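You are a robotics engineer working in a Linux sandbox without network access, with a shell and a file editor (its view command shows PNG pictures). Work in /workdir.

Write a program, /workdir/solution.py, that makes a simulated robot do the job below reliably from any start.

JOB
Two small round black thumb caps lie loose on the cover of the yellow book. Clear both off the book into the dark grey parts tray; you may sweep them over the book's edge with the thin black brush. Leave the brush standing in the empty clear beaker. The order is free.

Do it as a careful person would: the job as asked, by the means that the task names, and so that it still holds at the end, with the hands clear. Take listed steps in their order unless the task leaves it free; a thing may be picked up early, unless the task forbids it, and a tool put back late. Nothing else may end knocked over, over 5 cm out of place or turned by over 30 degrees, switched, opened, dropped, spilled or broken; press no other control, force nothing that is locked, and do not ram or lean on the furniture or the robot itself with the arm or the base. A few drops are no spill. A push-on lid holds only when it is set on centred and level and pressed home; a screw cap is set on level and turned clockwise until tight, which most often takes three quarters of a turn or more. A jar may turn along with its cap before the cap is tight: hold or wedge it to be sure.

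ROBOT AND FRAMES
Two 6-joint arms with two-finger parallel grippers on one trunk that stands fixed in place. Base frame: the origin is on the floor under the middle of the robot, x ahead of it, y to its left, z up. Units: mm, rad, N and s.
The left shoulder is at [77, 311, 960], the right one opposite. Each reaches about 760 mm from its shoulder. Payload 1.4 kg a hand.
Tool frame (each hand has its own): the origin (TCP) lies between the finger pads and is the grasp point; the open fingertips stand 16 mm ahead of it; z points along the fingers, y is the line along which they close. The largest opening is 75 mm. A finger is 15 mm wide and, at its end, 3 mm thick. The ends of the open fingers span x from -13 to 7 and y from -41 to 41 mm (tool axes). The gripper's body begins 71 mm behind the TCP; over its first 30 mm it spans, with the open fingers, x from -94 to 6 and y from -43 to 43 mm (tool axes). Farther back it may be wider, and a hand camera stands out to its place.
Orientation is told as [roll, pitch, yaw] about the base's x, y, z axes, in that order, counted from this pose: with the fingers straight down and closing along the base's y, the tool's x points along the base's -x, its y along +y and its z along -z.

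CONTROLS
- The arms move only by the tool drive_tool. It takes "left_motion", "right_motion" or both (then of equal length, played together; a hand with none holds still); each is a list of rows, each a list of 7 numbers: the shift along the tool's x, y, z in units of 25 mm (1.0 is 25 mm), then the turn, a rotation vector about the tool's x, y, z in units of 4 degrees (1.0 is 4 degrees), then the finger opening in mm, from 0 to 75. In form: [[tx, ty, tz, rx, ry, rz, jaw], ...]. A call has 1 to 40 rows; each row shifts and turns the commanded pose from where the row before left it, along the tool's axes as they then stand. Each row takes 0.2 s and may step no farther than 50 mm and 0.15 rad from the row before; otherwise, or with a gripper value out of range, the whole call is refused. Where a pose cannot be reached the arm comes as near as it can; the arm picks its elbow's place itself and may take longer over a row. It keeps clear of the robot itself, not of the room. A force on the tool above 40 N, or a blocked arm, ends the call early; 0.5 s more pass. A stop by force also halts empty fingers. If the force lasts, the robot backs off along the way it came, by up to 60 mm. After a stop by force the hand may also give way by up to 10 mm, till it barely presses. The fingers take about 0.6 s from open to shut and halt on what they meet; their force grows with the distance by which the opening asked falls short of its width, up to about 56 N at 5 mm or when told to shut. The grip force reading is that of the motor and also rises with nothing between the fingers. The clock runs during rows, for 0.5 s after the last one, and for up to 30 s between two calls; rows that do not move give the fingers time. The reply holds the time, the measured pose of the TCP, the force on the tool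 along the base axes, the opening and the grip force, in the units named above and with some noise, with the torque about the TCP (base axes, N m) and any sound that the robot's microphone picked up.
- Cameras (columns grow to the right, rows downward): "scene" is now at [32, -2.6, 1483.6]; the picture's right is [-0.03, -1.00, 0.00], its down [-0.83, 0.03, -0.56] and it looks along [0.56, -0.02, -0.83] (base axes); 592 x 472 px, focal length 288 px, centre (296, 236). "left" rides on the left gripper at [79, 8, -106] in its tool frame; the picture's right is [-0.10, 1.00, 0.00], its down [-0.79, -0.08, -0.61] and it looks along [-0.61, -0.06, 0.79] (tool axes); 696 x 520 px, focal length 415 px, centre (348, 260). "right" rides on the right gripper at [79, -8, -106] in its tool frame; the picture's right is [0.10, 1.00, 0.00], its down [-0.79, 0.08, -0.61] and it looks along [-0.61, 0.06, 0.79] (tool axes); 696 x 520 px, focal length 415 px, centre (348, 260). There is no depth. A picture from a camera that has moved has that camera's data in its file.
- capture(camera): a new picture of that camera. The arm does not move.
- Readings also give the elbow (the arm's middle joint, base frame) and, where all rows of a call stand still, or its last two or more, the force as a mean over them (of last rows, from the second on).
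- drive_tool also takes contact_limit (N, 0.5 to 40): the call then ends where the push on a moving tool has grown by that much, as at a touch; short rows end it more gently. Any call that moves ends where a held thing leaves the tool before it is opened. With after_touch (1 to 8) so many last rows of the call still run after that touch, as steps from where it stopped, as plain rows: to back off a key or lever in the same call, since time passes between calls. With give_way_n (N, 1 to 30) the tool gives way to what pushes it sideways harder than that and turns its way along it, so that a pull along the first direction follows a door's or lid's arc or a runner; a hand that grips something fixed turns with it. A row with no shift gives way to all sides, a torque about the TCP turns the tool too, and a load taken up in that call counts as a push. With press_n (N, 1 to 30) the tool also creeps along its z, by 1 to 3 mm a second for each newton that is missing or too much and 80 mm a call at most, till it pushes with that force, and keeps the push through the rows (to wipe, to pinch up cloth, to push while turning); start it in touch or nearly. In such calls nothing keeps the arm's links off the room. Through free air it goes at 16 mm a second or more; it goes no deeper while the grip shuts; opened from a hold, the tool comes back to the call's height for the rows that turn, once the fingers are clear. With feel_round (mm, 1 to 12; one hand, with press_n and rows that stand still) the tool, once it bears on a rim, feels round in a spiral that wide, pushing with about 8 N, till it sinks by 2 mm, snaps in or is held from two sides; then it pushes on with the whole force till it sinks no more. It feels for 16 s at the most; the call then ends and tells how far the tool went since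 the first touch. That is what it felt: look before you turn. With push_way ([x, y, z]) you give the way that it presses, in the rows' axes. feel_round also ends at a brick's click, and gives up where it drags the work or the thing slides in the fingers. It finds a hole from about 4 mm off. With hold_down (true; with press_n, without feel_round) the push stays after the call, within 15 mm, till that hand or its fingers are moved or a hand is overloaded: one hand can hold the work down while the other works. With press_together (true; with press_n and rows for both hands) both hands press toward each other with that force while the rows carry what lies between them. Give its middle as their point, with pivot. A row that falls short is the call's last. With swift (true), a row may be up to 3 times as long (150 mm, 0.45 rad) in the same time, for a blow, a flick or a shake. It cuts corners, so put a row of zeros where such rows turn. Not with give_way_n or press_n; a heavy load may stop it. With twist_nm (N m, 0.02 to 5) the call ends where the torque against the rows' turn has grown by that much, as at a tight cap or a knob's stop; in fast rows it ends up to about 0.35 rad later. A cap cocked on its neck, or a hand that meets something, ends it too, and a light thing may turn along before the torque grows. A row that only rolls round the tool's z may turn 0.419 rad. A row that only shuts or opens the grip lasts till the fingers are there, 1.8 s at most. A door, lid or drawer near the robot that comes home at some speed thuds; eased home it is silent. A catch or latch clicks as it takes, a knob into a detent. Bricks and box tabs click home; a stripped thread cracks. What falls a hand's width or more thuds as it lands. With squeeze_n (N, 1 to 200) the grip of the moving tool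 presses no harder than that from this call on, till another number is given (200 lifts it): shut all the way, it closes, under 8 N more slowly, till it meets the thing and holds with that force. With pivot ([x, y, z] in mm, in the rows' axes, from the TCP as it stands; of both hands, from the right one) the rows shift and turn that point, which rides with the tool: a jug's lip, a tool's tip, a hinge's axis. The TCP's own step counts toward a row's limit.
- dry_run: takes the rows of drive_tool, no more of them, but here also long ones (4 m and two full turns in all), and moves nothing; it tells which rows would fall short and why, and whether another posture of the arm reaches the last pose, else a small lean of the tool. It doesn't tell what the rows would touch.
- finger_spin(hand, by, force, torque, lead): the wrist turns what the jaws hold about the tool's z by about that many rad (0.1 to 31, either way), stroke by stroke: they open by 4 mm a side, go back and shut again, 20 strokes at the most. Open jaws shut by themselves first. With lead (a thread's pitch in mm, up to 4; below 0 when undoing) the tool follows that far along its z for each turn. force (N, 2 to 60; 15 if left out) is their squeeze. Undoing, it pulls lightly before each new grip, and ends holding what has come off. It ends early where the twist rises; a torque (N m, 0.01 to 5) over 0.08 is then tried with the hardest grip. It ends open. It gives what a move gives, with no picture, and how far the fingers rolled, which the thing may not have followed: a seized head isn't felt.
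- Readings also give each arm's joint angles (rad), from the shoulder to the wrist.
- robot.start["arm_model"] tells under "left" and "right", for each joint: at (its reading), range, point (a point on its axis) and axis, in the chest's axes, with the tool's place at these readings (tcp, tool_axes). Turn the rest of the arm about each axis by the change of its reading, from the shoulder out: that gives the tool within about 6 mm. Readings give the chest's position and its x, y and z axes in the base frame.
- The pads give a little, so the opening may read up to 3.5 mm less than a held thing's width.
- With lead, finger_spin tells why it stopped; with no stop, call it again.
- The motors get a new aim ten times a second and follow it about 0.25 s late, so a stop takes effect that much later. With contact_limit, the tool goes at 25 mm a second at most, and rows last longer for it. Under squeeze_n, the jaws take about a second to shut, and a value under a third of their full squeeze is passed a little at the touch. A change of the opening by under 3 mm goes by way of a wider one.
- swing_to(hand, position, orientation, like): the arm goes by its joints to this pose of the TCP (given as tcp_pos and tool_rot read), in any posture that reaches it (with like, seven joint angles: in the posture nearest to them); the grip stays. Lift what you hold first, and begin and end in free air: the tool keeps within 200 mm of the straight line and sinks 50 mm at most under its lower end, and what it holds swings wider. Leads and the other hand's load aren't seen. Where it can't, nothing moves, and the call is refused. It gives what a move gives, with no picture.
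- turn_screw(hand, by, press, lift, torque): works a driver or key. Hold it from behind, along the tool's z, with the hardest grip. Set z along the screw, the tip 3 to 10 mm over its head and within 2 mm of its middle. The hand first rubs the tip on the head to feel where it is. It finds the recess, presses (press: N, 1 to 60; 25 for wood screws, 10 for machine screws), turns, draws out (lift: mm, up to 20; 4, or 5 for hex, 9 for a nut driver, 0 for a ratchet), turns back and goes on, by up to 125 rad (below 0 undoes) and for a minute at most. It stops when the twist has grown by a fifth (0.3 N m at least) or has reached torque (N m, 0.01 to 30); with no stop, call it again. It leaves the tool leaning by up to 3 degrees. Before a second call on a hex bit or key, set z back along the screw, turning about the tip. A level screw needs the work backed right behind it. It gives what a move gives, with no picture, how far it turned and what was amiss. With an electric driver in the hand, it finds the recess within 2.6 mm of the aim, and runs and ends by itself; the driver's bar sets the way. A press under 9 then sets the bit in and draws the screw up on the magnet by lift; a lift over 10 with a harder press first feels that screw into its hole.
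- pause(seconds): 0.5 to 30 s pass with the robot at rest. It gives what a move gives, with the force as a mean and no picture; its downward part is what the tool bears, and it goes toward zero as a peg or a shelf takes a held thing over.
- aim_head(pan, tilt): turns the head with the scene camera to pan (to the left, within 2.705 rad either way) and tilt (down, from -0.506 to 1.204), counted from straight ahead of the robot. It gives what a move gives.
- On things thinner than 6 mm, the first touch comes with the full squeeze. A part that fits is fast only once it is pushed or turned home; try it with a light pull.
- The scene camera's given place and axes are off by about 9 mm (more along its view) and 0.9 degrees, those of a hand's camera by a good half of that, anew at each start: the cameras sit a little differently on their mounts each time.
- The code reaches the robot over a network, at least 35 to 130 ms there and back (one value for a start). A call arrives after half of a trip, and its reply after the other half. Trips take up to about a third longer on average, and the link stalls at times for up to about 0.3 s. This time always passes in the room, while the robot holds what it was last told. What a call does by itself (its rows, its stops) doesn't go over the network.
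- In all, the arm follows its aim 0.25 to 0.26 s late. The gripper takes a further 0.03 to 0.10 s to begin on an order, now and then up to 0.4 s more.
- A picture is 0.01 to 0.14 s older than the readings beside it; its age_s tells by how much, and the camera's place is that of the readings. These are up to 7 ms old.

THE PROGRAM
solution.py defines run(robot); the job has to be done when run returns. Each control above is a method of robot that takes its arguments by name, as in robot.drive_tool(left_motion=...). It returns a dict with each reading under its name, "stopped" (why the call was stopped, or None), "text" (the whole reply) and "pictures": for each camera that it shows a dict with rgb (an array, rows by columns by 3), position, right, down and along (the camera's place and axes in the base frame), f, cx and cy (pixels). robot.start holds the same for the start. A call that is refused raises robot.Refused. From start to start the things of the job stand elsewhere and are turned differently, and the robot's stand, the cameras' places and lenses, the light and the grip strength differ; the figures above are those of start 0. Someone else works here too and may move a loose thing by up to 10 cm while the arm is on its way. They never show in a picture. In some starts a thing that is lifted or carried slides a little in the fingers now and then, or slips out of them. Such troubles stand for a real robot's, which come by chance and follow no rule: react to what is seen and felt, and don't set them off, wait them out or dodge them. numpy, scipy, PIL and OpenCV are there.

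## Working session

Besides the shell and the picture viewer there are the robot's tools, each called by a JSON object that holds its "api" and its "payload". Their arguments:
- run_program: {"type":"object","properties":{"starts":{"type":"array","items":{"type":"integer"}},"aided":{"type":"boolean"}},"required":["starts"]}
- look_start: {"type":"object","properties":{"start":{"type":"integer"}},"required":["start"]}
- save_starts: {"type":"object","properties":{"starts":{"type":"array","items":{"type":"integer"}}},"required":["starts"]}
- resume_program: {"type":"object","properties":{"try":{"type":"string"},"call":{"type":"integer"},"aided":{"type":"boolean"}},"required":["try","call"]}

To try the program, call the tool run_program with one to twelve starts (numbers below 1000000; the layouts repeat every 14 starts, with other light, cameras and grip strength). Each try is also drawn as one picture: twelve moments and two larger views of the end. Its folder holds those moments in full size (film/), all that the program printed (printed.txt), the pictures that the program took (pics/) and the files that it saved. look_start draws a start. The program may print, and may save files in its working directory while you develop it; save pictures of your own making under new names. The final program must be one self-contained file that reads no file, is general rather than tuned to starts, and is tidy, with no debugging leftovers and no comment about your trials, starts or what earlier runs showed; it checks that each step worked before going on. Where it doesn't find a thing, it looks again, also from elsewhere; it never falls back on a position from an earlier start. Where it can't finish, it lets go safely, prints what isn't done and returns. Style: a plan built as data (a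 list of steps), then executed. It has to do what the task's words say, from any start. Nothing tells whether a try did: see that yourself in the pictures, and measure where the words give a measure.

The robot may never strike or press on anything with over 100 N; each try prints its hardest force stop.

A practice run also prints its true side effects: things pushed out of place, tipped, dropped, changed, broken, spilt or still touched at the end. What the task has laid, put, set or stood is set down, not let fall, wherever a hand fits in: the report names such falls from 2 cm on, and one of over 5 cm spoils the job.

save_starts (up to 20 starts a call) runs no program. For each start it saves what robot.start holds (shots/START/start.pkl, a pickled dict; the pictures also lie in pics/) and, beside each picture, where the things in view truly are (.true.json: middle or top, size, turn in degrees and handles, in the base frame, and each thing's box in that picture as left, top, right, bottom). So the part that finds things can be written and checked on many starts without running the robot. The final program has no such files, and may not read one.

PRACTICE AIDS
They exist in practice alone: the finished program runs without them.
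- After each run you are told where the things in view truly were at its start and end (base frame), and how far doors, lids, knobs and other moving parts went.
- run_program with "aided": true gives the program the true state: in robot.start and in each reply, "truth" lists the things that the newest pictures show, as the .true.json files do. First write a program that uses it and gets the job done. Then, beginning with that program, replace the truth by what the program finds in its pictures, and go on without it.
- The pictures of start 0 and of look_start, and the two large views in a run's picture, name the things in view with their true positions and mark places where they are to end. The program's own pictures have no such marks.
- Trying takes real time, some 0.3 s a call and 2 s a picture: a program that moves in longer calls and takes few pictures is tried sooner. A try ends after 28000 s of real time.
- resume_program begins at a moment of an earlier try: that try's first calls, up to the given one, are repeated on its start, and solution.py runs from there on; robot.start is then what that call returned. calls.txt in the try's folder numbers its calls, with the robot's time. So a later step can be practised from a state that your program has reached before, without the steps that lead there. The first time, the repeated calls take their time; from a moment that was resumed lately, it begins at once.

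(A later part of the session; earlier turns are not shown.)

{"api": "run_program", "payload": {"starts": [10,3,5]}}

```text
start 10: the program ran to its end; ended at 69 s after 68 calls; force stops 0; side effects: none; picture: runs/007_start10/film.png
truly, at the start (base frame, mm): thumb cap middle [500.0, 89.0, 794.0], turned 60.0 degrees; grey parts tray top [580.0, 27.0, 764.0], turned 0.0 degrees; thumb cap middle [570.0, 118.0, 794.0], turned 167.0 degrees; antistatic brush middle [476.0, -147.0, 758.0], turned 163.0 degrees; beaker top [595.0, -203.0, 754.0], turned -176.0 degrees; lab beaker middle [597.0, -203.0, 797.0], turned -176.0 degrees; parts tray middle [580.0, 27.0, 771.0], turned 0.0 degrees; notebook middle [550.0, 100.0, 756.0], turned 0.0 degrees; paperback middle [534.0, 124.0, 774.0], turned 172.0 degrees; pair of tweezers middle [732.0, -149.0, 755.0], turned -134.0 degrees; tweezer leg middle [728.0, -161.0, 755.0], turned to -0.0 degrees (shut 0.0, open 4.0)
truly, at the end (base frame, mm): thumb cap middle [500.0, 89.0, 794.0], turned 60.0 degrees; grey parts tray top [580.0, 27.0, 764.0], turned 0.0 degrees; thumb cap middle [570.0, 118.0, 794.0], turned 167.0 degrees; antistatic brush middle [476.0, -147.0, 758.0], turned 163.0 degrees
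truly, parts that move: tweezer leg turns from 0 (shut) to 4 (open) degrees: -0 at the start, -0 to -0 on the way, -0 at the end; ribbon cable turns from 0 (shut) to 50 (open) degrees: 0.1 at the start, 0.1 to 0.1 on the way, 0.1 at the end; ribbon loop turns from 0 (shut) to 50 (open) degrees: -0 at the start, -0 to -0 on the way, -0 at the end; flex contact pad turns from 0 (shut) to 50 (open) degrees: 1.5 at the start, 1.5 to 1.5 on the way, 1.5 at the end; flex cable turns from 0 (shut) to 50 (open) degrees: -0 at the start, -0 to -0 on the way, -0 at the end; swivel cap turns from 0 (shut) to 360 (open) degrees: -0 at the start, -0 to -0 on the way, -0 at the end
 6. 6. 1. 6. 9.] [-2.848 -0.316 -3.926] [-0.6, 0.0, -0.5]
left 36 [ 3.  2.  8. -1.  8. 10.] [-2.637  0.54  -2.711] [0.6, -0.6, 0.0]
left 28 [ 2. -1.  0.  9.  6.  6.] [-2.333  0.34   0.581] [-5.7, 1.7, -0.4]
left 20 [ 3. -5.  4.  3.  5.  5.] [-1.335 -0.714  1.251] [-8.0, 3.9, -1.0]
left 0 [  2. -15.  13.  -0.   6.   4.] [-2.06   0.454  2.728] [-9.8, 3.6, -1.5]
left -30 [  1. -10.   4.   5.   5.   5.] [-1.723  0.195  2.976] [-8.8, 2.7, -0.9]
left -22 [-2. -5. -3.  3.  2.  2.] [1.094 0.602 2.748] [-3.4, 1.2, 0.0]
left -14 [-3. -0. -1. -5. -1. -4.] [2.211 0.753 0.697] [-1.7, 1.6, 0.4]
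left -6 [-4.  4.  2. -6. -5. -4.] [ 0.828  1.146 -2.177] [-6.4, 1.7, 0.1]
left 2 [-2.  7. -3. -6. -1. -6.] [ 1.743  0.283 -2.674] [1.9, -1.1, 1.1]
left 10 [-6. 10. -4.  2. -6. -0.] [ 0.155  1.664 -3.493] [6.8, -1.3, -1.0]
left 30 [-3. 17. -8.  1. -1. -8.] [ 0.167  0.92  -5.44 ] [8.9, -2.7, -0.2]
left 30 [-3. 19. -8.  3. -1. -8.] [ 0.067  0.92  -5.64 ] [4.8, -0.9, -1.3]
left -30 [  2. -17.  11.   4.   8.   5.] [-2.123 -0.105  4.576] [-1.5, -0.3, 1.1]
left 30 [ -5.  15.   1. -11.  -5. -10.] [ 1.167  1.12  -6.84 ] [9.5, -3.4, -0.9]
right 30 [-3.  4. -7. -2. -5. -4.] [ 2.366 -0.837  1.207] [0.6, -0.1, 0.7]
right 60 [-2. 14. -4. -5. -5. -2.] [ 0.989 -0.653 -5.008] [4.2, 0.4, -2.6]
right 52 [ 3. 11.  2. -1.  1.  4.] [-1.307  0.782 -6.826] [2.6, 0.3, -0.7]
right 44 [4. 6. 8. 2. 7. 3.] [-2.762  0.662 -6.853] [-1.6, 0.4, -1.5]
right 36 [ 1.  1. 12.  3.  1.  8.] [-3.976  0.089 -6.687] [-2.0, 0.3, 0.4]
right 28 [ 6. -4. 12.  9.  7.  9.] [-3.948  1.56  -4.929] [-3.4, 0.2, 0.1]
right 20 [ 7. -9.  9. 10. 14.  8.] [-3.177  1.175 -1.478] [-3.9, 0.9, 0.0]
right 0 [  2. -14.  10.   9.   9.   5.] [-2.754 -0.499  1.419] [-4.4, -0.3, 1.6]
right -30 [  3. -12.  14.   6.   8.  11.] [-3.432  0.024 -1.156] [-6.1, -1.1, 2.6]
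right -22 [-2. -6.  8. -2.  1.  3.] [-1.29  -2.151  0.732] [-1.7, -1.0, 1.0]
right -14 [-3. -1.  1. -8.  2. -5.] [ 0.7   -1.886  1.814] [-0.5, -0.8, 0.9]
right -6 [-2.  3. -5. -9. -4. -6.] [ 1.937 -1.08   2.191] [1.9, -0.1, 0.2]
right 2 [-1.  8. -3. -9. -2. -2.] [ 1.521 -0.534 -0.438] [3.6, 0.3, -1.4]
right 10 [-4. 12. -7. -4. -8. -5.] [ 2.249 -0.646 -2.274] [3.6, 1.7, -2.2]
right 30 [-3. 15. -7. -5. -9. -4.] [ 2.066 -0.637 -4.193] [0.6, 0.4, -0.9]
right 30 [-3. 15. -7. -5. -9. -4.] [ 2.066 -0.637 -3.993] [3.4, -0.3, -3.0]
right -30 [  1. -12.  11.   8.   1.   6.] [-2.432 -0.476  1.244] [-8.7, -0.4, 2.7]
right 30 [ -2.  20.  -9. -12.  -5.  -6.] [ 2.466  0.463 -4.793] [6.5, 0.2, -2.6]

start 3: the program ran to its end; ended at 74 s after 68 calls; force stops 0; side effects: none; picture: runs/007_start3/film.png
truly, at the start (base frame, mm): thumb cap middle [601.0, 156.0, 794.0], turned 17.0 degrees; grey parts tray top [630.0, 26.0, 764.0], turned 0.0 degrees; thumb cap middle [646.0, 124.0, 794.0], turned -85.0 degrees; antistatic brush middle [517.0, -214.0, 758.0], turned 140.0 degrees; beaker top [667.0, -104.0, 754.0], turned -87.0 degrees; lab beaker middle [667.0, -102.0, 797.0], turned -87.0 degrees
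truly, at the end (base frame, mm): thumb cap middle [601.0, 156.0, 794.0], turned 17.0 degrees; grey parts tray top [630.0, 26.0, 764.0], turned 0.0 degrees; thumb cap middle [646.0, 124.0, 794.0], turned -85.0 degrees; antistatic brush middle [517.0, -214.0, 758.0], turned 140.0 degrees; beaker top [667.0, -104.0, 754.0], turned -87.0 degrees
truly, parts that move: thumb stick turns from 0 (shut) to 20 (open) degrees: -0 at the start, -0 to -0 on the way, -0 at the end; thumb stick turns from 0 (shut) to 20 (open) degrees: -0 at the start, -0 to -0 on the way, -0 at the end; ribbon cable turns from 0 (shut) to 50 (open) degrees: 0.1 at the start, 0.1 to 0.1 on the way, 0.1 at the end; ribbon loop turns from 0 (shut) to 50 (open) degrees: -0 at the start, -0 to -0 on the way, -0 at the end; flex contact pad turns from 0 (shut) to 50 (open) degrees: 1.5 at the start, 1.5 to 1.5 on the way, 1.5 at the end; tweezer leg turns from 0 (shut) to 4 (open) degrees: -0 at the start, -0 to -0 on the way, -0 at the end; thumb stick turns from 0 (shut) to 20 (open) degrees: -0 at the start, -0 to -0 on the way, -0 at the end
582 -3.672] [-0.7, 0.0, -1.0]
left 36 [ 6. -3. 17.  1.  5.  5.] [-5.268  0.075 -2.756] [-7.6, 1.3, -1.3]
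left 28 [ 4. -8. 11.  5.  8.  6.] [-3.665 -0.023  0.639] [-5.3, 1.8, -0.9]
left 20 [  5. -10.  11.  -3.   5.   4.] [-1.667 -0.678  1.51 ] [-8.5, 1.7, 0.1]
left 0 [  4. -15.  16.  -2.   9.  10.] [-2.893  0.093  2.291] [-9.0, 2.7, -0.7]
left -30 [  2. -12.  12.   2.   6.   3.] [-2.857  0.136  2.245] [-8.9, 2.7, -0.7]
left -22 [ 0. -9.  5.  1.  4. -2.] [-0.939  0.343  2.115] [-2.0, 1.0, -0.3]
left -14 [-3. -4. -1. -4. -4. -8.] [1.978 0.592 1.863] [6.3, -1.0, 0.2]
left -6 [-2.  0.  2. -8. -4. -4.] [ 1.595  0.285 -0.613] [4.5, -0.6, 0.5]
left 2 [-3.  5. -3. -2. -3. -8.] [ 1.411  0.621 -1.611] [2.4, -0.8, 0.1]
left 10 [ -4.   9.   8. -10.  -6.  -6.] [-0.877  1.401 -5.732] [0.1, 1.8, -0.7]
left 30 [-2. 12.  1. -9. -5. -3.] [ 0.835  0.056 -4.983] [0.1, 0.7, -0.6]
left 30 [-2. 10.  1. -7. -1. -3.] [ 0.735  0.356 -4.783] [4.8, -1.4, -0.4]
left -30 [  6. -15.   7.   2.   8.   3.] [-1.357 -1.864  4.845] [-0.8, -0.7, 0.1]
left 30 [-2. 21. -4. -0. -3. -1.] [-0.365  0.356 -7.483] [8.7, -3.3, -0.6]
right 30 [-2.  4. -7. -3. -2. -7.] [ 2.264 -1.229  0.85 ] [1.3, -0.3, -2.1]
right 60 [ -2.  21.  -9. -11.  -2.  -8.] [ 2.284 -0.149 -5.863] [3.5, 0.6, -2.9]
right 52 [ 3. 17. -3. -1.  3. -1.] [-0.311  0.987 -7.982] [0.3, 0.2, -1.8]
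right 44 [ 5. 12.  4.  5.  7.  7.] [-2.666  1.969 -9.309] [-0.7, 1.1, -1.7]
right 36 [ 5.  7.  5. 10.  3.  4.] [-3.179  1.596 -8.043] [-3.6, 0.1, 1.8]
right 28 [ 6.  2.  5. 13.  7.  7.] [-2.65   1.168 -5.686] [-2.2, 0.2, -1.4]
right 20 [ 5. -3.  6. 12.  3.  8.] [-2.677  1.684 -3.636] [-3.6, 0.0, 0.5]
right 0 [ 4. -8.  4. 11.  4.  5.] [-1.953  1.913  0.66 ] [-4.5, -0.3, 3.9]
right -30 [ 4. -9.  2. 16.  4.  2.] [-1.827  1.639 -0.517] [-5.7, 0.1, 2.7]
right -22 [ 2. -4. -4.  1. -2. -6.] [0.614 0.764 3.271] [0.6, 0.4, 0.8]
right -14 [ -3.   1. -11.  -1.   0.  -5.] [ 2.804 -1.572  4.354] [0.5, 0.1, 0.4]
right -6 [ -2.   4. -12.  -6.  -4.  -6.] [ 3.34  -0.268  3.831] [5.0, 1.0, -2.4]
right 2 [ -7.   9. -10.  -7. -10.  -9.] [ 3.122 -1.822  0.202] [1.4, -1.3, -1.6]
right 10 [ -2.  13. -11.  -6.  -3. -10.] [ 2.85  -0.935 -2.233] [3.8, -0.9, -1.8]
right 30 [-2. 18. -6. -9. -3. -6.] [ 1.464 -0.729 -6.35 ] [4.0, -0.7, -1.5]
right 30 [-2. 18. -6. -9. -3. -6.] [ 1.364 -0.529 -6.35 ] [3.7, 1.5, -1.7]
right -30 [  4. -11.   9.   4.   2.  -0.] [-2.327  1.539  1.083] [-4.8, -0.3, 2.2]
right 30 [ -3.  20.  -9.  -7.  -7. -11.] [ 2.464 -1.429 -6.25 ] [6.9, 0.7, -3.8]

start 5: the program ran to its end; ended at 71 s after 68 calls; force stops 0; side effects: none; picture: runs/007_start5/film.png
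truly, at the start (base frame, mm): thumb cap middle [514.0, 191.0, 794.0], turned -167.0 degrees; grey parts tray top [630.0, 76.0, 764.0], turned 0.0 degrees; thumb cap middle [626.0, 211.0, 794.0], turned 39.0 degrees; antistatic brush middle [598.0, -94.0, 758.0], turned -105.0 degrees; beaker top [704.0, -253.0, 754.0], turned 179.0 degrees; parts tray middle [630.0, 76.0, 771.0], turned 0.0 degrees
truly, at the end (base frame, mm): thumb cap middle [514.0, 191.0, 794.0], turned -167.0 degrees; grey parts tray top [630.0, 76.0, 764.0], turned 0.0 degrees; thumb cap middle [626.0, 211.0, 794.0], turned 39.0 degrees; antistatic brush middle [598.0, -94.0, 758.0], turned -105.0 degrees; beaker top [704.0, -253.0, 754.0], turned 179.0 degrees
truly, parts that move: ribbon cable turns from 0 (shut) to 50 (open) degrees: 0.1 at the start, 0.1 to 0.1 on the way, 0.1 at the end; ribbon loop turns from 0 (shut) to 50 (open) degrees: -0 at the start, -0 to -0 on the way, -0 at the end; flex contact pad turns from 0 (shut) to 50 (open) degrees: 1.5 at the start, 1.5 to 1.5 on the way, 1.5 at the end; flex tail turns from 0 (shut) to 50 (open) degrees: -0 at the start, -0 to -0 on the way, -0 at the end; flex cable turns from 0 (shut) to 50 (open) degrees: -0 at the start, -0 to -0 on the way, -0 at the end; tweezer leg turns from 0 (shut) to 4 (open) degrees: -0 at the start, -0 to -0 on the way, -0 at the end; swivel cap turns from 0 (shut) to 360 (open) degrees: -0 at the start, -0 to -0 on the way, -0 at the end
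 8. 5. 9. 7.] [-4.261 -0.195 -3.883] [-1.8, 0.4, -0.7]
left 36 [3. 2. 3. 8. 5. 9.] [-3.15  -0.039 -0.968] [-6.6, 2.5, -1.7]
left 28 [ 6. -3.  9. -0.  8.  6.] [-2.847 -0.938 -0.776] [-4.5, 1.4, -0.8]
left 20 [ 5. -8. 11.  3.  9.  9.] [-3.449 -0.193  0.794] [-4.8, 2.1, -0.4]
left 0 [  4. -15.   9.   2.   8.   6.] [-1.575 -0.424  3.969] [-8.7, 1.5, -0.7]
left -30 [  4. -12.   9.   7.   8.  10.] [-2.939 -0.083  3.316] [-7.1, 0.6, -0.8]
left -22 [-2. -9.  2. -1.  2.  2.] [0.478 0.324 3.188] [0.9, -0.4, 0.4]
left -14 [-5. -4. -2. -0. -1. -1.] [1.696 1.375 2.238] [0.8, 0.5, 1.1]
left -6 [-4.  0. -5.  4. -4. -4.] [1.013 0.868 1.064] [2.5, 0.7, 0.2]
left 2 [-5.  4.  4. -4. -7. -8.] [-0.272  1.405 -2.932] [6.2, -2.1, -0.3]
left 10 [-3.  7.  5. -5. -4. -6.] [-0.659  0.886 -4.151] [0.0, -0.7, -0.8]
left 30 [-5. 10. -1. -6. -7. -5.] [ 0.953  0.642 -4.197] [5.2, -1.9, -0.4]
left 30 [-5. 10. -1. -6. -7. -5.] [ 0.953  0.642 -4.197] [4.9, -1.3, -0.7]
left -30 [  1. -17.   7.   7.   6.   5.] [-2.039  0.817  5.216] [-10.2, 2.2, 0.6]
left 30 [-5. 12.  1.  1. -3. -5.] [-1.147  1.942 -4.697] [7.1, -3.0, 0.1]
right 30 [ -5.  10. -11.  -5.  -5.  -6.] [ 3.246 -1.698 -0.178] [1.6, -0.3, 1.6]
right 60 [ -4.  24. -11. -14.  -5.  -4.] [ 3.067 -1.313 -7.091] [6.6, 1.8, -2.3]
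right 52 [-3. 22. -5.  3. -3. -0.] [ -0.229  -0.978 -10.71 ] [0.4, 2.2, 0.6]
right 44 [-0. 17. -3.  9.  2.  5.] [ -1.083  -0.897 -10.137] [-1.2, 0.2, -1.5]
right 36 [-1. 12.  1. 12. -1. -1.] [ -2.097  -1.072 -10.072] [-0.7, 0.3, -1.5]
right 28 [2. 7. 2. 6. 7. 3.] [-1.267  0.299 -5.714] [-1.9, -0.6, 0.6]
right 20 [ 2.  4. -1. 12.  1.  3.] [-0.795  0.814 -3.664] [-2.2, -0.3, 2.7]
right 0 [ 2. -7. -1. 13.  9.  5.] [-0.471  0.339  1.332] [-3.4, 0.2, 2.4]
right -30 [ 4. -9.  2. 13.  4.  2.] [-1.545  1.461  0.455] [-4.3, 0.2, 2.3]
right -22 [-0. -4. -4.  7. -2. -6.] [ 0.796 -0.413  2.443] [-1.5, 0.3, 0.6]
right -14 [ -5.  -1. -11.  -1.  -8.  -3.] [ 2.885 -1.648  4.726] [0.7, -1.1, -1.9]
right -6 [-2.  4. -8. -8. -2. -6.] [ 2.922 -1.142  3.203] [5.1, 0.8, -1.5]
right 2 [-3.  9. -6. -5. -9. -9.] [ 2.104 -1.295 -1.126] [3.9, 0.7, -2.5]
right 10 [-2. 13. -9. -6. -3. -1.] [ 2.432 -0.807 -2.761] [4.0, 0.3, -0.4]
right 30 [ -2.  17. -11.  -7.  -2.  -2.] [ 2.946 -0.298 -3.278] [5.2, 0.6, -2.4]
right 30 [ -2.  15. -11.  -5.  -2.  -2.] [ 2.846 -0.398 -2.878] [3.3, 0.3, -2.3]
right -30 [  3. -11.  -3.  15.   6.   2.] [-0.145  1.061  3.855] [-6.7, -0.9, 2.2]
right 30 [ 4. 17. -7. -9.  4. -6.] [ 1.546  1.802 -5.178] [5.7, 0.9, -4.0]
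```

```bash
cd /workdir; paste <(cut -d']' -f1 runs/007_start10/printed.txt) <(cut -d']' -f1 runs/007_start3/printed.txt| cut -d'[' -f2) <(cut -d']' -f1 runs/007_start5/printed.txt| cut -d'[' -f2) | tr -d '.'
```

```text
left 30 [ -3   5 -10  -1  -5  -4	 -3   5   8 -17  -5  -5	 -4   1  10 -10  -8  -9
left 60 [ -3  23 -14  -2  -3  -7	-3 19 -6 -5 -2 -4	  1  11   7 -14   2  -6
left 52 [-0 18 -3  1  1 -1	 2 14  2  3 -1  2	 3  7 11 -2  1  2
left 44 [ 3 13 -2  9  7  7	4 9 8 4 6 9	 6  2 13 -1  7  5
left 36 [4 8 5 5 7 6	 5  4 13  3  8  4	 5 -3 15  1  7  3
left 28 [1 4 5 1 4 4	 3 -1 -5  4  6  4	 3 -7 -3  6  4  2
left 20 [ 4 -1 -3 10  9  6	 4 -6  7  2  7  1	  6 -10   4  10   7   6
left 0 [  3 -11  13   2   9   9	  3 -17  18   6   6   2	  1 -22  18  -1   4   4
left -30 [  2 -15  16   3   5   6	  3 -15  18   4   8   6	  3 -14  11   8   5   6
left -22 [ -3 -10   7  -4   0   1	 -1 -12   9  -2   2  -1	 -1 -10   4  -2  -2  -1
left -14 [-6 -6 -1  1 -5 -7	-6 -8  5 -8 -1 -5	-6 -6  1 -6 -6 -9
left -6 [-5 -1 -8 -7 -7 -4	 -3  -3   1  -7  -4 -10	 -3  -3   3 -13  -4  -8
left 2 [ -4   2  -2 -15  -3  -7	 -4   2   2 -10  -8  -5	 -4   2   9 -14  -3  -7
left 10 [ -5   7   5 -16  -4  -5	 -3   7  10 -11  -4  -6	-5  7  5 -9 -2 -6
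left 30 [-3 17 -1 -8 -1 -5	-1 17 -3 -8 -3 -9	 -4  10   8 -15  -7 -11
left 30 [-4 17 -1 -8 -1 -5	 -1  15  -3  -8  -3 -11	 -4  10   8 -15  -7 -11
left -30 [  2 -12  16  -4   5   9	  5 -19   9  -3   6   4	  3 -22  24   4   6   4
left 30 [-4 19 -8 -1 -3  0	-1 15 -3  4  2 -2	-4 10  1 -1 -3 -4
left 30 [-3 10 -1 -6 -0 -5	-3  1  1 -4 -7 -5	-2  0 13 -7 -1 -5
left 60 [-2 16 -7 -4  2 -2	 1 11  5 -6 -0 -2	 0 14 -0  1 -0 -5
left 52 [ 2 11 -1  2  5  3	6 6 8 2 5 5	2 9 4 7 3 3
left 44 [5 6 6 1 6 9	 7  1 15  1  7  9	7 4 8 5 9 7
left 36 [ 3  2  8 -1  8 10	 6 -3 17  1  5  5	3 2 3 8 5 9
left 28 [ 2 -1  0  9  6  6	 4 -8 11  5  8  6	 6 -3  9 -0  8  6
left 20 [ 3 -5  4  3  5  5	  5 -10  11  -3   5   4	 5 -8 11  3  9  9
left 0 [  2 -15  13  -0   6   4	  4 -15  16  -2   9  10	  4 -15   9   2   8   6
left -30 [  1 -10   4   5   5   5	  2 -12  12   2   6   3	  4 -12   9   7   8  10
left -22 [-2 -5 -3  3  2  2	 0 -9  5  1  4 -2	-2 -9  2 -1  2  2
left -14 [-3 -0 -1 -5 -1 -4	-3 -4 -1 -4 -4 -8	-5 -4 -2 -0 -1 -1
left -6 [-4  4  2 -6 -5 -4	-2  0  2 -8 -4 -4	-4  0 -5  4 -4 -4
left 2 [-2  7 -3 -6 -1 -6	-3  5 -3 -2 -3 -8	-5  4  4 -4 -7 -8
left 10 [-6 10 -4  2 -6 -0	 -4   9   8 -10  -6  -6	-3  7  5 -5 -4 -6
left 30 [-3 17 -8  1 -1 -8	-2 12  1 -9 -5 -3	-5 10 -1 -6 -7 -5
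left 30 [-3 19 -8  3 -1 -8	-2 10  1 -7 -1 -3	-5 10 -1 -6 -7 -5
left -30 [  2 -17  11   4   8   5	  6 -15   7   2   8   3	  1 -17   7   7   6   5
left 30 [ -5  15   1 -11  -5 -10	-2 21 -4 -0 -3 -1	-5 12  1  1 -3 -5
right 30 [-3  4 -7 -2 -5 -4	-2  4 -7 -3 -2 -7	 -5  10 -11  -5  -5  -6
right 60 [-2 14 -4 -5 -5 -2	 -2  21  -9 -11  -2  -8	 -4  24 -11 -14  -5  -4
right 52 [ 3 11  2 -1  1  4	 3 17 -3 -1  3 -1	-3 22 -5  3 -3 -0
right 44 [4 6 8 2 7 3	 5 12  4  5  7  7	-0 17 -3  9  2  5
right 36 [ 1  1 12  3  1  8	 5  7  5 10  3  4	-1 12  1 12 -1 -1
right 28 [ 6 -4 12  9  7  9	 6  2  5 13  7  7	2 7 2 6 7 3
right 20 [ 7 -9  9 10 14  8	 5 -3  6 12  3  8	 2  4 -1 12  1  3
right 0 [  2 -14  10   9   9   5	 4 -8  4 11  4  5	 2 -7 -1 13  9  5
right -30 [  3 -12  14   6   8  11	 4 -9  2 16  4  2	 4 -9  2 13  4  2
right -22 [-2 -6  8 -2  1  3	 2 -4 -4  1 -2 -6	-0 -4 -4  7 -2 -6
right -14 [-3 -1  1 -8  2 -5	 -3   1 -11  -1   0  -5	 -5  -1 -11  -1  -8  -3
right -6 [-2  3 -5 -9 -4 -6	 -2   4 -12  -6  -4  -6	-2  4 -8 -8 -2 -6
right 2 [-1  8 -3 -9 -2 -2	 -7   9 -10  -7 -10  -9	-3  9 -6 -5 -9 -9
right 10 [-4 12 -7 -4 -8 -5	 -2  13 -11  -6  -3 -10	-2 13 -9 -6 -3 -1
right 30 [-3 15 -7 -5 -9 -4	-2 18 -6 -9 -3 -6	 -2  17 -11  -7  -2  -2
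right 30 [-3 15 -7 -5 -9 -4	-2 18 -6 -9 -3 -6	 -2  15 -11  -5  -2  -2
right -30 [  1 -12  11   8   1   6	  4 -11   9   4   2  -0	  3 -11  -3  15   6   2
right 30 [ -2  20  -9 -12  -5  -6	 -3  20  -9  -7  -7 -11	 4 17 -7 -9  4 -6
```

```bash
mkdir -p /workdir/src; cd /workdir; cat > src/10_head.py <<'EOF'
"""Put both thumb caps into the parts tray and stand the brush in the beaker.

The head camera finds the things roughly. Before each grip and each release the
hand's own camera measures the target again, so that the arm's errors cancel.
Lengths are in mm and angles in rad, in the base frame unless noted.
"""
from dataclasses import dataclass, field, replace
from itertools import product

import cv2
import numpy as np
from scipy.spatial.transform import Rotation

X, Y, Z = np.eye(3)
DEG = np.pi / 180

# The things: sizes as length, width and height.
TABLE_Z = 750.0
NOTEBOOK = (210.0, 155.0, 13.0)
BOOK = (178.0, 112.0, 22.0)
TRAY = (110.0, 80.0, 16.0)
TRAY_WALL, TRAY_FLOOR = 2.0, 1.5
CAP_RADIUS, CAP_HEIGHT = 12.5, 18.0
BRUSH = (138.0, 14.0, 17.0)
BEAKER_RADIUS, BEAKER_HEIGHT, BEAKER_FLOOR = 35.5, 95.0, 4.0
STACK_Z = TABLE_Z + NOTEBOOK[2]


class Setback(Exception):
    """A step did not work out; the job is looked at again and retried."""


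# ---------------------------------------------------------------- geometry

def turn(axis, angle):
    """Rotation matrices about a unit axis; axis and angle may be arrays."""
    return Rotation.from_rotvec(np.asarray(angle, float)[..., None] * axis).as_matrix()


def tool_axes(heading, tilt):
    """Tool axes with a level closing line, the fingers tilted towards the heading."""
    return turn(Z, heading) @ turn(Y, np.pi - np.asarray(tilt))


def unit(vector):
    return vector / np.linalg.norm(vector, axis=-1, keepdims=True)


def bearing(vector):
    return np.arctan2(vector[..., 1], vector[..., 0])


def grid(*ranges):
    """All combinations of the given values, one array for each range."""
    return [a.ravel() for a in np.meshgrid(*ranges, indexing="ij")]


@dataclass
class Pose:
    """One rigid frame or an array of them. A thing's origin is the middle of its foot."""
    p: np.ndarray
    R: np.ndarray = field(default_factory=lambda: np.eye(3))

    def __matmul__(self, other):
        return Pose(self.p + (self.R @ other.p[..., None])[..., 0], self.R @ other.R)

    def __add__(self, shift):
        return Pose(self.p + shift, self.R)

    def __getitem__(self, index):
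        return Pose(self.p[index], self.R[index])

    def inverse(self):
        back = np.swapaxes(self.R, -1, -2)
        return Pose(-(back @ self.p[..., None])[..., 0], back)

    def outward(self, points):
        """Points of this frame in the base frame."""
        return points @ np.swapaxes(self.R, -1, -2) + self.p[..., None, :]

    def inward(self, points):
        """Points of the base frame in this frame."""
        return (points - self.p) @ self.R

    def levelled(self):
        return Pose(self.p, turn(Z, bearing(self.R[:, 0])))


EOF
cat > src/20_kin.py <<'EOF'
# ---------------------------------------------------------------- kinematics

SIDE = {"left": 1, "right": -1}
UPPER_ARM, FOREARM, FOREARM_BEND = 264.0, np.hypot(245, 60), np.arctan2(60, 245)
SHOULDER_OFFSET, WRIST_LINK = 20.0, 74.0
WRIST_TO_TCP = np.array([44.0, 0.0, 166.3])
JOINT_LOW = np.array([-2.58, -1.53, FOREARM_BEND + 0.15, -1.53, 0.2, -2.05])
JOINT_HIGH = np.array([3.01, 2.05, 3.05, 1.53, np.pi - 0.2, 2.05])


def shoulder(hand):
    return np.array([60.0, 300.0 * SIDE[hand], 960.0])


def tool_pose(hand, joints):
    """Forward kinematics for one or many sets of six joint angles."""
    swing, lift, elbow, pitch, yaw, roll = np.moveaxis(joints, -1, 0)
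    side = SIDE[hand]
    plane = turn(Z, -side * swing)
    fore = lift + elbow - np.pi / 2
    link = plane @ turn(Y, fore + pitch)
    axes = link @ turn(Z, side * (yaw - np.pi / 2)) @ turn(X, -side * roll) @ turn(Y, np.pi / 2)
    wrist = (shoulder(hand) + SHOULDER_OFFSET * plane @ X + UPPER_ARM * plane @ turn(Y, lift) @ Z
             + FOREARM * plane @ turn(Y, fore - FOREARM_BEND) @ X + WRIST_LINK * link @ X)
    return Pose(wrist + axes @ WRIST_TO_TCP, axes)


def joints_for(hand, pose):
    """Inverse kinematics: the joint angles and their least distance from a limit."""
    side = SIDE[hand]
    wrist = pose.p - pose.R @ WRIST_TO_TCP - shoulder(hand)
    azimuth = bearing(wrist)
    local = turn(Z, -azimuth) @ pose.R
    yaw = np.arcsin(np.clip(local[..., 1, 2], -1, 1))
    slope = np.arctan2(-local[..., 2, 2], local[..., 0, 2])
    roll = np.arctan2(local[..., 1, 0], local[..., 1, 1])
    out = np.hypot(wrist[..., 0], wrist[..., 1]) - SHOULDER_OFFSET - WRIST_LINK * np.cos(slope)
    up = wrist[..., 2] + WRIST_LINK * np.sin(slope)
    bend = np.arccos(np.clip((out ** 2 + up ** 2 - UPPER_ARM ** 2 - FOREARM ** 2)
                             / (2 * UPPER_ARM * FOREARM), -1, 1))
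    lift = np.arctan2(out, up) - np.arctan2(FOREARM * np.sin(bend),
                                            UPPER_ARM + FOREARM * np.cos(bend))
    elbow = bend + FOREARM_BEND
    joints = np.stack([-side * azimuth, lift, elbow, slope - lift - elbow + np.pi / 2,
                       np.pi / 2 + side * yaw, -side * roll], axis=-1)
    return joints, np.minimum(joints - JOINT_LOW, JOINT_HIGH - joints).min(axis=-1)


def strain(hand, *poses):
    """A cost that grows near the joints' limits and is infinite beyond them."""
    margin = np.min([joints_for(hand, pose)[1] for pose in poses], axis=0)
    return np.where(margin > 0.02, (np.maximum(0.35 - margin, 0) / 0.15) ** 2, np.inf)


EOF
cat > src/30_plan.py <<'EOF'
# ---------------------------------------------------------------- free space

# A finger in tool axes: x, z and the thickness there.
FINGER = np.array([(6, 16, 3), (-5, 16, 3), (7, 8, 5), (-13, 8, 5), (7, 0, 6), (-20, 0, 6),
                   (7, -10, 10), (-30, -10, 10), (7, -20, 14), (-39, -20, 14), (7, -32, 21),
                   (-52, -32, 21), (7, -45, 29), (-30, -45, 29), (-72, -42, 29), (-94, -49, 29),
                   (7, -66, 29), (-94, -66, 29)], float)
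HAND_BODY = np.vstack([
    np.column_stack(grid([-94, -60, -27, 7], [-47, -16, 16, 47], [-60, -85])),
    np.column_stack(grid([-74, -44, -14], [-28, 28], [-120, -160, -200])),
    np.column_stack(grid([5, 25, 45, 65], [0], [-111, -121])),
    np.column_stack(grid([-11, 11], [-19, 0, 19], [-11, 11])) @ turn(Y, 38 * DEG) + [85, 0, -114],
])


def finger_points(opening):
    x, z, thickness = FINGER.T
    return np.vstack([np.column_stack([x, side * (opening / 2 + depth * thickness), z])
                      for side, depth in product((-1, 1), (0, 1))])


def outside_rectangle(pose, size, points):
    """Level distance of points from a thing's outline, negative within it."""
    excess = np.abs(pose.inward(points)[..., :2]) - np.array(size[:2]) / 2
    return np.linalg.norm(np.maximum(excess, 0), axis=-1) + np.minimum(excess.max(axis=-1), 0)


def outside_circle(pose, radius, points):
    return np.linalg.norm((points - pose.p)[..., :2], axis=-1) - radius


@dataclass
class Layout:
    """Where the things were last seen; None for what was not."""
    notebook: Pose = None
    book: Pose = None
    tray: Pose = None
    beaker: Pose = None
    brush: Pose = None
    caps: list = field(default_factory=list)

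    def clearance(self, points):
        """The least distance of each set of points from the table and the things."""
        solids = [(outside_circle(cap, CAP_RADIUS, points), cap.p[2] + CAP_HEIGHT)
                  for cap in self.caps]
        for pose, size in ((self.notebook, NOTEBOOK), (self.book, BOOK), (self.brush, BRUSH)):
            if pose is not None:
                solids.append((outside_rectangle(pose, size, points), pose.p[2] + size[2]))
        if self.tray is not None:
            edge = outside_rectangle(self.tray, TRAY, points)
            solids.append((np.maximum(edge, -edge - TRAY_WALL), self.tray.p[2] + TRAY[2]))
        if self.beaker is not None:
            solids.append((outside_circle(self.beaker, BEAKER_RADIUS + 3, points),
                           self.beaker.p[2] + BEAKER_HEIGHT))
        least = points[..., 2] - TABLE_Z
        for aside, top in solids:
            above = points[..., 2] - top
            least = np.minimum(least, np.hypot(np.maximum(aside, 0), np.maximum(above, 0))
                               + np.minimum(np.maximum(aside, above), 0))
        return least.min(axis=-1)

    def crowding(self, tool, opening, floor=-np.inf):
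        """A cost for a hand near the things; its fingers may come down to the floor height."""
        fingers = tool.outward(finger_points(opening))
        fingers[..., 2] = np.maximum(fingers[..., 2], floor + 10)
        return (tightness(self.clearance(fingers), 1, 10)
                + tightness(self.clearance(tool.outward(HAND_BODY)), 5, 25))


def tightness(gap, least, ample):
    return np.where(gap >= least, 4 * (np.maximum(ample - gap, 0) / (ample - least)) ** 2, np.inf)


def cheapest(cost, dearer_cost, count=600):
    """Add a dearer cost to the most promising candidates; give the best one's index and cost."""
    short = np.argsort(cost)[:count]
    total = cost[short] + dearer_cost(short)
    return short[np.argmin(total)], total.min()


# ---------------------------------------------------------------- grips and places

CAP_OPENING, CAP_RELEASE = 44.0, 30.0
CAP_TIP_HEIGHT = 7.0          # fingertips over the cap's foot: they take its top disc
BRUSH_OPENING = 36.0
BRUSH_HOLD = 50.0             # from the brush's middle to the fingers
STANDOFF = 50.0


@dataclass
class Grip:
    """A way to take a thing: the hand, its pose and what speaks against it."""
    hand: str
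    tool: Pose
    cost: float


def fingertips_at(point, axes):
    """Tool poses whose fingertips stand on a point, their pads above it."""
    ends = axes @ FINGER[:2, [0, 2, 1]].T * 1.0
    ends = axes @ np.array([[6.0, -5.0], [0.0, 0.0], [16.0, 16.0]])
    pad = axes @ np.array([0.0, 0.0, 11.0])
    pad[..., 2] = ends[..., 2, :].min(axis=-1)
    return Pose(point - pad, axes)


def cap_place(layout, hand, held, taken_tilt):
    """The best tool pose to set a cap down in the tray; held is its foot in tool axes."""
    tray = layout.tray
    along, across = grid(np.arange(-32, 33, 8.0), np.arange(-16, 17, 8.0))
    spots = tray.outward(np.column_stack([along, across, np.full_like(along, TRAY_FLOOR)]))
    room = -outside_rectangle(tray, TRAY, spots) - TRAY_WALL
    for cap in layout.caps:
        room = np.minimum(room, outside_circle(cap, CAP_RADIUS, spots))
    spot_cost = tightness(room - CAP_RADIUS, 3, 16)
    if not any(outside_rectangle(tray, TRAY, cap.p) < 0 for cap in layout.caps):
        far = unit((tray.p - shoulder(hand)) * [1, 1, 0])
        spot_cost = spot_cost + np.maximum(16 - (spots - tray.p) @ far, 0) / 12
    spot, swing, lean = grid(np.arange(len(spots)), np.arange(-60, 61, 10) * DEG,
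                             np.arange(-12, 13, 4) * DEG)
    axes = tool_axes(bearing(tray.p - shoulder(hand)) + swing, taken_tilt + lean)
    foot = spots[spot] + np.outer(CAP_RADIUS * np.abs(np.sin(lean)), Z)
    tool = Pose(foot - axes @ held, axes)
    cost = (spot_cost[spot] + strain(hand, tool, tool + STANDOFF * Z)
            + swing ** 2 + (lean / (8 * DEG)) ** 2)
    best, total = cheapest(cost, lambda i: layout.crowding(tool[i], CAP_RELEASE, tray.p[2]))
    return tool[best], total


def cap_grip(layout, cap):
    """The best grip on a cap that also lets the same hand set it down in the tray."""
    grips = []
    swing = np.arange(-70, 71, 10) * DEG
    for hand, tilt in product(SIDE, np.arange(12, 57, 4) * DEG):
        axes = tool_axes(bearing(cap.p - shoulder(hand)) + swing, np.full_like(swing, tilt))
        tool = fingertips_at(cap.p + CAP_TIP_HEIGHT * Z, axes)
        cost = (strain(hand, tool, tool + STANDOFF * Z) + swing ** 2 + tilt ** 2
                + layout.crowding(tool, CAP_OPENING, cap.p[2]))
        if np.isfinite(cost.min()):
            best = tool[np.argmin(cost)]
            place_cost = cap_place(layout, hand, best.inward(cap.p), tilt)[1]
            grips.append(Grip(hand, best, cost.min() + place_cost))
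    return min(grips, key=lambda grip: grip.cost, default=None)


def brush_place(layout, hand, tip, way):
    """Tool poses over and in the beaker for a brush whose low end and way are in tool axes."""
    lean, towards, spin = grid(np.array([4, 10, 16, 22]) * DEG, np.arange(0, 360, 30) * DEG,
                               np.arange(0, 360, 10) * DEG)
    slant = turn(turn(Z, towards) @ X, lean)
    axes = slant @ turn(Z, spin) @ turn(Y, np.pi - np.arctan2(way[0], way[2]))
    down = axes @ way
    depth = BEAKER_HEIGHT - BEAKER_FLOOR
    inside = Pose(layout.beaker.p + BEAKER_FLOOR * Z + depth / 2 * (down / -down[:, 2:] + Z)
                  - axes @ tip, axes)
    over = Pose(layout.beaker.p + (BEAKER_HEIGHT + 25) * Z - axes @ tip, axes)
    cost = strain(hand, inside, over) + (lean / (14 * DEG)) ** 2
    best, total = cheapest(cost, lambda i: layout.crowding(inside[i], BRUSH_OPENING), 150)
    return over[best], inside[best], total


def brush_grips(layout, brush):
    """Grips near either end of the lying brush from which it can be stood in the beaker."""
    grips = []
    for hand, end, facing, tilt in product(SIDE, (-1, 1), (-1, 1), np.arange(-15, 46, 5) * DEG):
        way = -end * brush.R[:, 0]
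        tool = fingertips_at(brush.p - BRUSH_HOLD * way, tool_axes(bearing(facing * way), tilt))
        cost = strain(hand, tool, tool + STANDOFF * Z)
        if np.isfinite(cost):
            cost = cost + layout.crowding(tool, BRUSH_OPENING, TABLE_Z)
        if np.isfinite(cost):
            tip = tool.inward(brush.p + BRUSH[0] / 2 * way + 3 * Z)
            g=Grip(hand, tool, cost + brush_place(layout, hand, tip, way @ tool.R)[2]); g.info=(end,facing,round(tilt/DEG),round(float(cost),1))
            grips.append(g)
    return sorted(grips, key=lambda grip: grip.cost)


EOF
cat src/10_head.py src/20_kin.py src/30_plan.py > dev/core.py
cat > dev/layouts.py <<'EOF'
import json,numpy as np
def from_truth(S,things):
    L=S.Layout()
    for t in things:
        n=t['name']
        if n=='grey parts tray':
            p=np.array([*t['top'][:2],763.]); L.tray=S.Pose(p,S.turn(S.Z,t['yaw']*S.DEG))
            L.book=S.Pose(p+[-46,98,0],S.turn(S.Z,12*S.DEG)); L.notebook=S.Pose(p+[-30,74,-13],S.turn(S.Z,np.pi/2))
        if 'foot_top_z' not in t: continue
        P=S.Pose(np.array([*t['centre'][:2],t['foot_top_z'][0]]),S.turn(S.Z,t['yaw']*S.DEG))
        if n=='thumb cap': L.caps.append(S.Pose(P.p))
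        if n=='antistatic brush': L.brush=P
        if n=='lab beaker': L.beaker=S.Pose(P.p+2*P.R[:,0])
    return L
def start(S,s): return from_truth(S,json.load(open(f'/workdir/shots/{s}/pics/000_scene.true.json'))['things'])
EOF
./py -c "
from core import *; import core, layouts, time, pickle
np.set_printoptions(precision=2,suppress=True,linewidth=170)
d=pickle.load(open('shots/0/start.pkl','rb'))
for h in SIDE:
    q=np.delete(d[h+'_joint angles'],2)+[.1,.2,0,-.4,.5,.3]; P=tool_pose(h,q); print(tool_pose(h,np.delete(d[h+'_joint angles'],2)).p,d[h+'_tcp_pos'],joints_for(h,P)[0]-q)
for s in range(14):
    L=layouts.start(core,s); t=time.time(); print('start',s)
    caps=sorted(L.caps,key=lambda c:c.p[0])
    for c in caps:
        L.caps=[k for k in L.caps if k is not c]
        g=cap_grip(L,c)
        if g is None: print('   none'); continue
        tilt=np.arccos(-g.tool.R[2,2]); held=g.tool.inward(c.p)
        tool,cost=cap_place(L,g.hand,held,tilt); spot=tool.outward(held)[0]
        print('   cap',c.p,g.hand,'tilt %.0f head %.0f cost %.1f | place tilt %.0f head %.0f cost %.1f'%(tilt/DEG,bearing(g.tool.R[:,2])/DEG,g.cost-cost,np.arccos(-tool.R[2,2])/DEG,bearing(tool.R[:,2])/DEG,cost),spot-L.tray.p)
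        L.caps.append(Pose(spot))
    b=L.brush;L.brush=None
    G=brush_grips(L,b)
    seen=set()
    for g in G:
        if (g.hand,g.info[:2]) in seen: continue
        seen.add((g.hand,g.info[:2])); print('   brush',g.hand,g.info,'%.1f'%g.cost)
    print('   t',time.time()-t)
"
```

```text
[ 260.3   462.48 1019.1 ] [260.0, 462.6, 1018.9] [ 0. -0. -0.  0.  0.  0.]
[ 304.69 -134.6   971.26] [305.1, -134.6, 971.5] [-0.  0.  0. -0.  0.  0.]
start 0
   cap [630. 139. 785.] left tilt 52 head -16 cost 0.8 | place tilt 52 head -4 cost 1.8 [-8.  -8.   1.5]
   cap [689. 104. 785.] left tilt 48 head -17 cost 0.7 | place tilt 48 head 6 cost 4.1 [-32.   16.    1.5]
   brush right (-1, -1, 0, 0.2) 0.3
   brush right (1, -1, 10, 0.6) 1.2
   brush right (-1, 1, 35, 1.9) 6.8
   brush left (-1, 1, 25, 3.0) inf
   brush right (1, 1, -15, 0.0) inf
   t 1.5745923519134521
start 1
   cap [585. 133. 785.] left tilt 40 head -18 cost 0.5 | place tilt 40 head -21 cost 0.1 [24.  -8.   1.5]
   cap [636. 226. 785.] left tilt 32 head -7 cost 0.3 | place tilt 32 head -21 cost 0.0 [-24.   -8.    1.5]
   brush right (1, 1, 30, 0.0) 0.4
   brush right (-1, -1, 20, 2.5) 5.3
   t 1.6970281600952148
start 2
   cap [593. 148. 785.] left tilt 52 head -16 cost 0.8 | place tilt 52 head -4 cost 1.8 [-8.  -8.   1.5]
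   cap [622. 102. 785.] left tilt 48 head -19 cost 0.7 | place tilt 48 head 6 cost 4.1 [-32.   16.    1.5]
   brush right (1, 1, 35, 0.0) 0.2
   t 1.5335967540740967
start 3
   cap [601. 156. 785.] left tilt 48 head -15 cost 0.7 | place tilt 48 head 4 cost 0.4 [16.  -8.   1.5]
   cap [646. 124. 785.] left tilt 36 head -17 cost 0.4 | place tilt 36 head -26 cost 0.0 [-24.    0.    1.5]
   brush right (-1, -1, 5, 0.2) 0.5
   brush right (1, 1, 45, 0.0) 3.1
   brush right (1, -1, -15, 3.8) 3.9
   brush left (1, 1, 40, 0.0) inf
   t 1.5980792045593262
start 4
   cap [573.  99. 785.] right tilt 44 head 38 cost 0.6 | place tilt 44 head 26 cost 0.0 [24.   0.   1.5]
   cap [636. 122. 785.] left tilt 40 head -17 cost 0.5 | place tilt 40 head -20 cost 0.0 [-24.    0.    1.5]
   brush right (1, -1, 5, 0.0) 0.3
   brush right (-1, -1, -15, 0.3) 0.4
   brush right (-1, 1, 40, 0.0) 1.4
   brush left (-1, -1, 45, 5.6) inf
   brush left (1, 1, 30, 0.1) inf
   brush right (1, 1, -15, 4.5) inf
   t 2.224167585372925
start 5
   cap [514. 191. 785.] left tilt 40 head -14 cost 0.5 | place tilt 40 head -21 cost 0.1 [24.   0.   1.5]
   cap [626. 211. 785.] left tilt 32 head -9 cost 0.3 | place tilt 32 head -21 cost 0.0 [-24.    0.    1.5]Traceback (most recent call last):
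  File "<string>", line 19, in <module>
    G=brush_grips(L,b)
  File "/workdir/dev/core.py", line 315, in brush_grips
    g=Grip(hand, tool, cost + brush_place(layout, hand, tip, way @ tool.R)[2]); g.info=(end,facing,round(tilt/DEG),round(float(cost),1))
                              ~~~~~~~~~~~^^^^^^^^^^^^^^^^^^^^^^^^^^^^^^^^^
  File "/workdir/dev/core.py", line 296, in brush_place
    inside = Pose(layout.beaker.p + BEAKER_FLOOR * Z + depth / 2 * (down / -down[:, 2:] + Z)
                  ^^^^^^^^^^^^^^^
AttributeError: 'NoneType' object has no attribute 'p'
```

```bash
cd /workdir; sed -i "s/        if 'foot_top_z' not in t: continue/        if n=='beaker': L.beaker=S.Pose(np.array([*t['top'][:2],750.]))\n&/" dev/layouts.py
cat > dev/plancheck.py <<'EOF'
from core import *; import core, layouts, time, pickle
np.set_printoptions(precision=2,suppress=True,linewidth=170)
for s in range(5,14):
    L=layouts.start(core,s); t=time.time(); print('start',s)
    caps=sorted(L.caps,key=lambda c:c.p[0])
    for c in caps:
        L.caps=[k for k in L.caps if k is not c]
        g=cap_grip(L,c)
        if g is None: print('   none'); continue
        tilt=np.arccos(-g.tool.R[2,2]); held=g.tool.inward(c.p)
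        tool,cost=cap_place(L,g.hand,held,tilt); spot=tool.outward(held)[0]
        print('   cap',c.p,g.hand,'tilt %.0f head %.0f cost %.1f | place tilt %.0f head %.0f cost %.1f'%(tilt/DEG,bearing(g.tool.R[:,2])/DEG,g.cost-cost,np.arccos(-tool.R[2,2])/DEG,bearing(tool.R[:,2])/DEG,cost),spot-L.tray.p)
        L.caps.append(Pose(spot))
    b=L.brush;L.brush=None
    G=brush_grips(L,b)
    seen=set()
    for g in G:
        if (g.hand,g.info[:2]) in seen: continue
        seen.add((g.hand,g.info[:2])); print('   brush',g.hand,g.info,'%.1f'%g.cost)
EOF
./py dev/plancheck.py
```

```text
start 5
   cap [514. 191. 785.] left tilt 40 head -14 cost 0.5 | place tilt 40 head -21 cost 0.1 [24.   0.   1.5]
   cap [626. 211. 785.] left tilt 32 head -9 cost 0.3 | place tilt 32 head -21 cost 0.0 [-24.    0.    1.5]
   brush right (1, 1, 35, 0.0) 2.7
   brush right (1, -1, -15, 3.7) 3.8
   brush right (-1, -1, 40, 4.3) inf
start 6
   cap [573. 162. 785.] left tilt 40 head -15 cost 0.5 | place tilt 40 head -21 cost 0.1 [24.   0.   1.5]
   cap [610. 208. 785.] left tilt 32 head -9 cost 0.3 | place tilt 32 head -21 cost 0.0 [-24.    0.    1.5]
   brush right (-1, -1, 10, 0.0) 0.6
   brush right (1, 1, 35, 0.0) 1.6
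   brush right (1, -1, -15, 2.2) 2.3
start 7
   cap [465. 177. 785.] left tilt 28 head -17 cost 0.2 | place tilt 28 head -23 cost 0.0 [16.  -8.   1.5]
   cap [536. 144. 785.] left tilt 20 head -18 cost 0.1 | place tilt 20 head -23 cost 0.0 [-24.    0.    1.5]
   brush right (-1, 1, 40, 0.0) 1.7
   brush right (1, -1, 25, 0.0) 5.1
start 8
   cap [465. 191. 785.] left tilt 28 head -15 cost 0.2 | place tilt 28 head -23 cost 0.0 [16.  -8.   1.5]
   cap [590. 167. 785.] left tilt 20 head -14 cost 0.1 | place tilt 20 head -23 cost 0.0 [-24.    0.    1.5]
   brush right (-1, -1, -15, 0.0) 0.1
   brush right (-1, 1, 30, 0.0) 0.1
   brush right (1, -1, 45, 6.2) inf
   brush right (1, 1, -15, 3.2) inf
start 9
   cap [521.  74. 785.] right tilt 48 head 39 cost 0.7 | place tilt 48 head 30 cost 0.0 [16.   8.   1.5]
   cap [588.  85. 785.] left tilt 36 head -22 cost 0.4 | place tilt 36 head -26 cost 0.0 [-24.   -8.    1.5]
   brush right (1, 1, 35, 0.0) 0.4
   brush right (-1, -1, 20, 0.0) 2.7
   brush left (-1, -1, 45, 1.0) inf
   brush left (1, 1, 25, 0.0) inf
start 10
   cap [500.  89. 785.] left tilt 32 head -26 cost 0.3 | place tilt 32 head -28 cost 0.0 [16.  -8.   1.5]
   cap [570. 118. 785.] left tilt 24 head -20 cost 0.2 | place tilt 24 head -28 cost 0.0 [-24.    0.    1.5]
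   brush right (1, 1, 30, 0.0) 0.3
   brush left (-1, -1, 45, 1.1) inf
   brush left (1, 1, 25, 0.0) inf
   brush right (-1, -1, 30, 1.0) inf
start 11
   cap [522.  62. 785.] right tilt 44 head 38 cost 0.6 | place tilt 44 head 26 cost 0.0 [24.   0.   1.5]
   cap [601.  98. 785.] left tilt 40 head -20 cost 0.5 | place tilt 40 head -20 cost 0.0 [-24.    0.    1.5]
   brush right (-1, -1, -15, 0.0) 0.1
   brush right (1, -1, -5, 0.0) 0.1
   brush right (-1, 1, 25, 0.0) 2.4
   brush right (1, 1, 25, 0.5) 3.0
start 12
   cap [533.  43. 785.] right tilt 44 head 36 cost 0.6 | place tilt 44 head 26 cost 0.0 [16.   8.   1.5]
   cap [648. 121. 785.] left tilt 40 head -17 cost 0.5 | place tilt 40 head -20 cost 0.0 [-24.    0.    1.5]
   brush right (1, -1, -15, 0.0) 0.1
   brush right (1, 1, 40, 0.0) 0.2
   brush right (-1, -1, 25, 0.3) 6.4
   brush right (-1, 1, -15, 2.7) inf
start 13
   cap [593. 113. 785.] right tilt 52 head 38 cost 0.8 | place tilt 52 head 30 cost 0.1 [16.   8.   1.5]
   cap [640. 130. 785.] left tilt 36 head -16 cost 0.4 | place tilt 36 head -26 cost 0.0 [-24.   -8.    1.5]
   brush right (1, 1, 30, 0.0) 0.1
   brush left (1, 1, 45, 0.6) inf
   brush right (-1, -1, 35, 0.0) inf
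```

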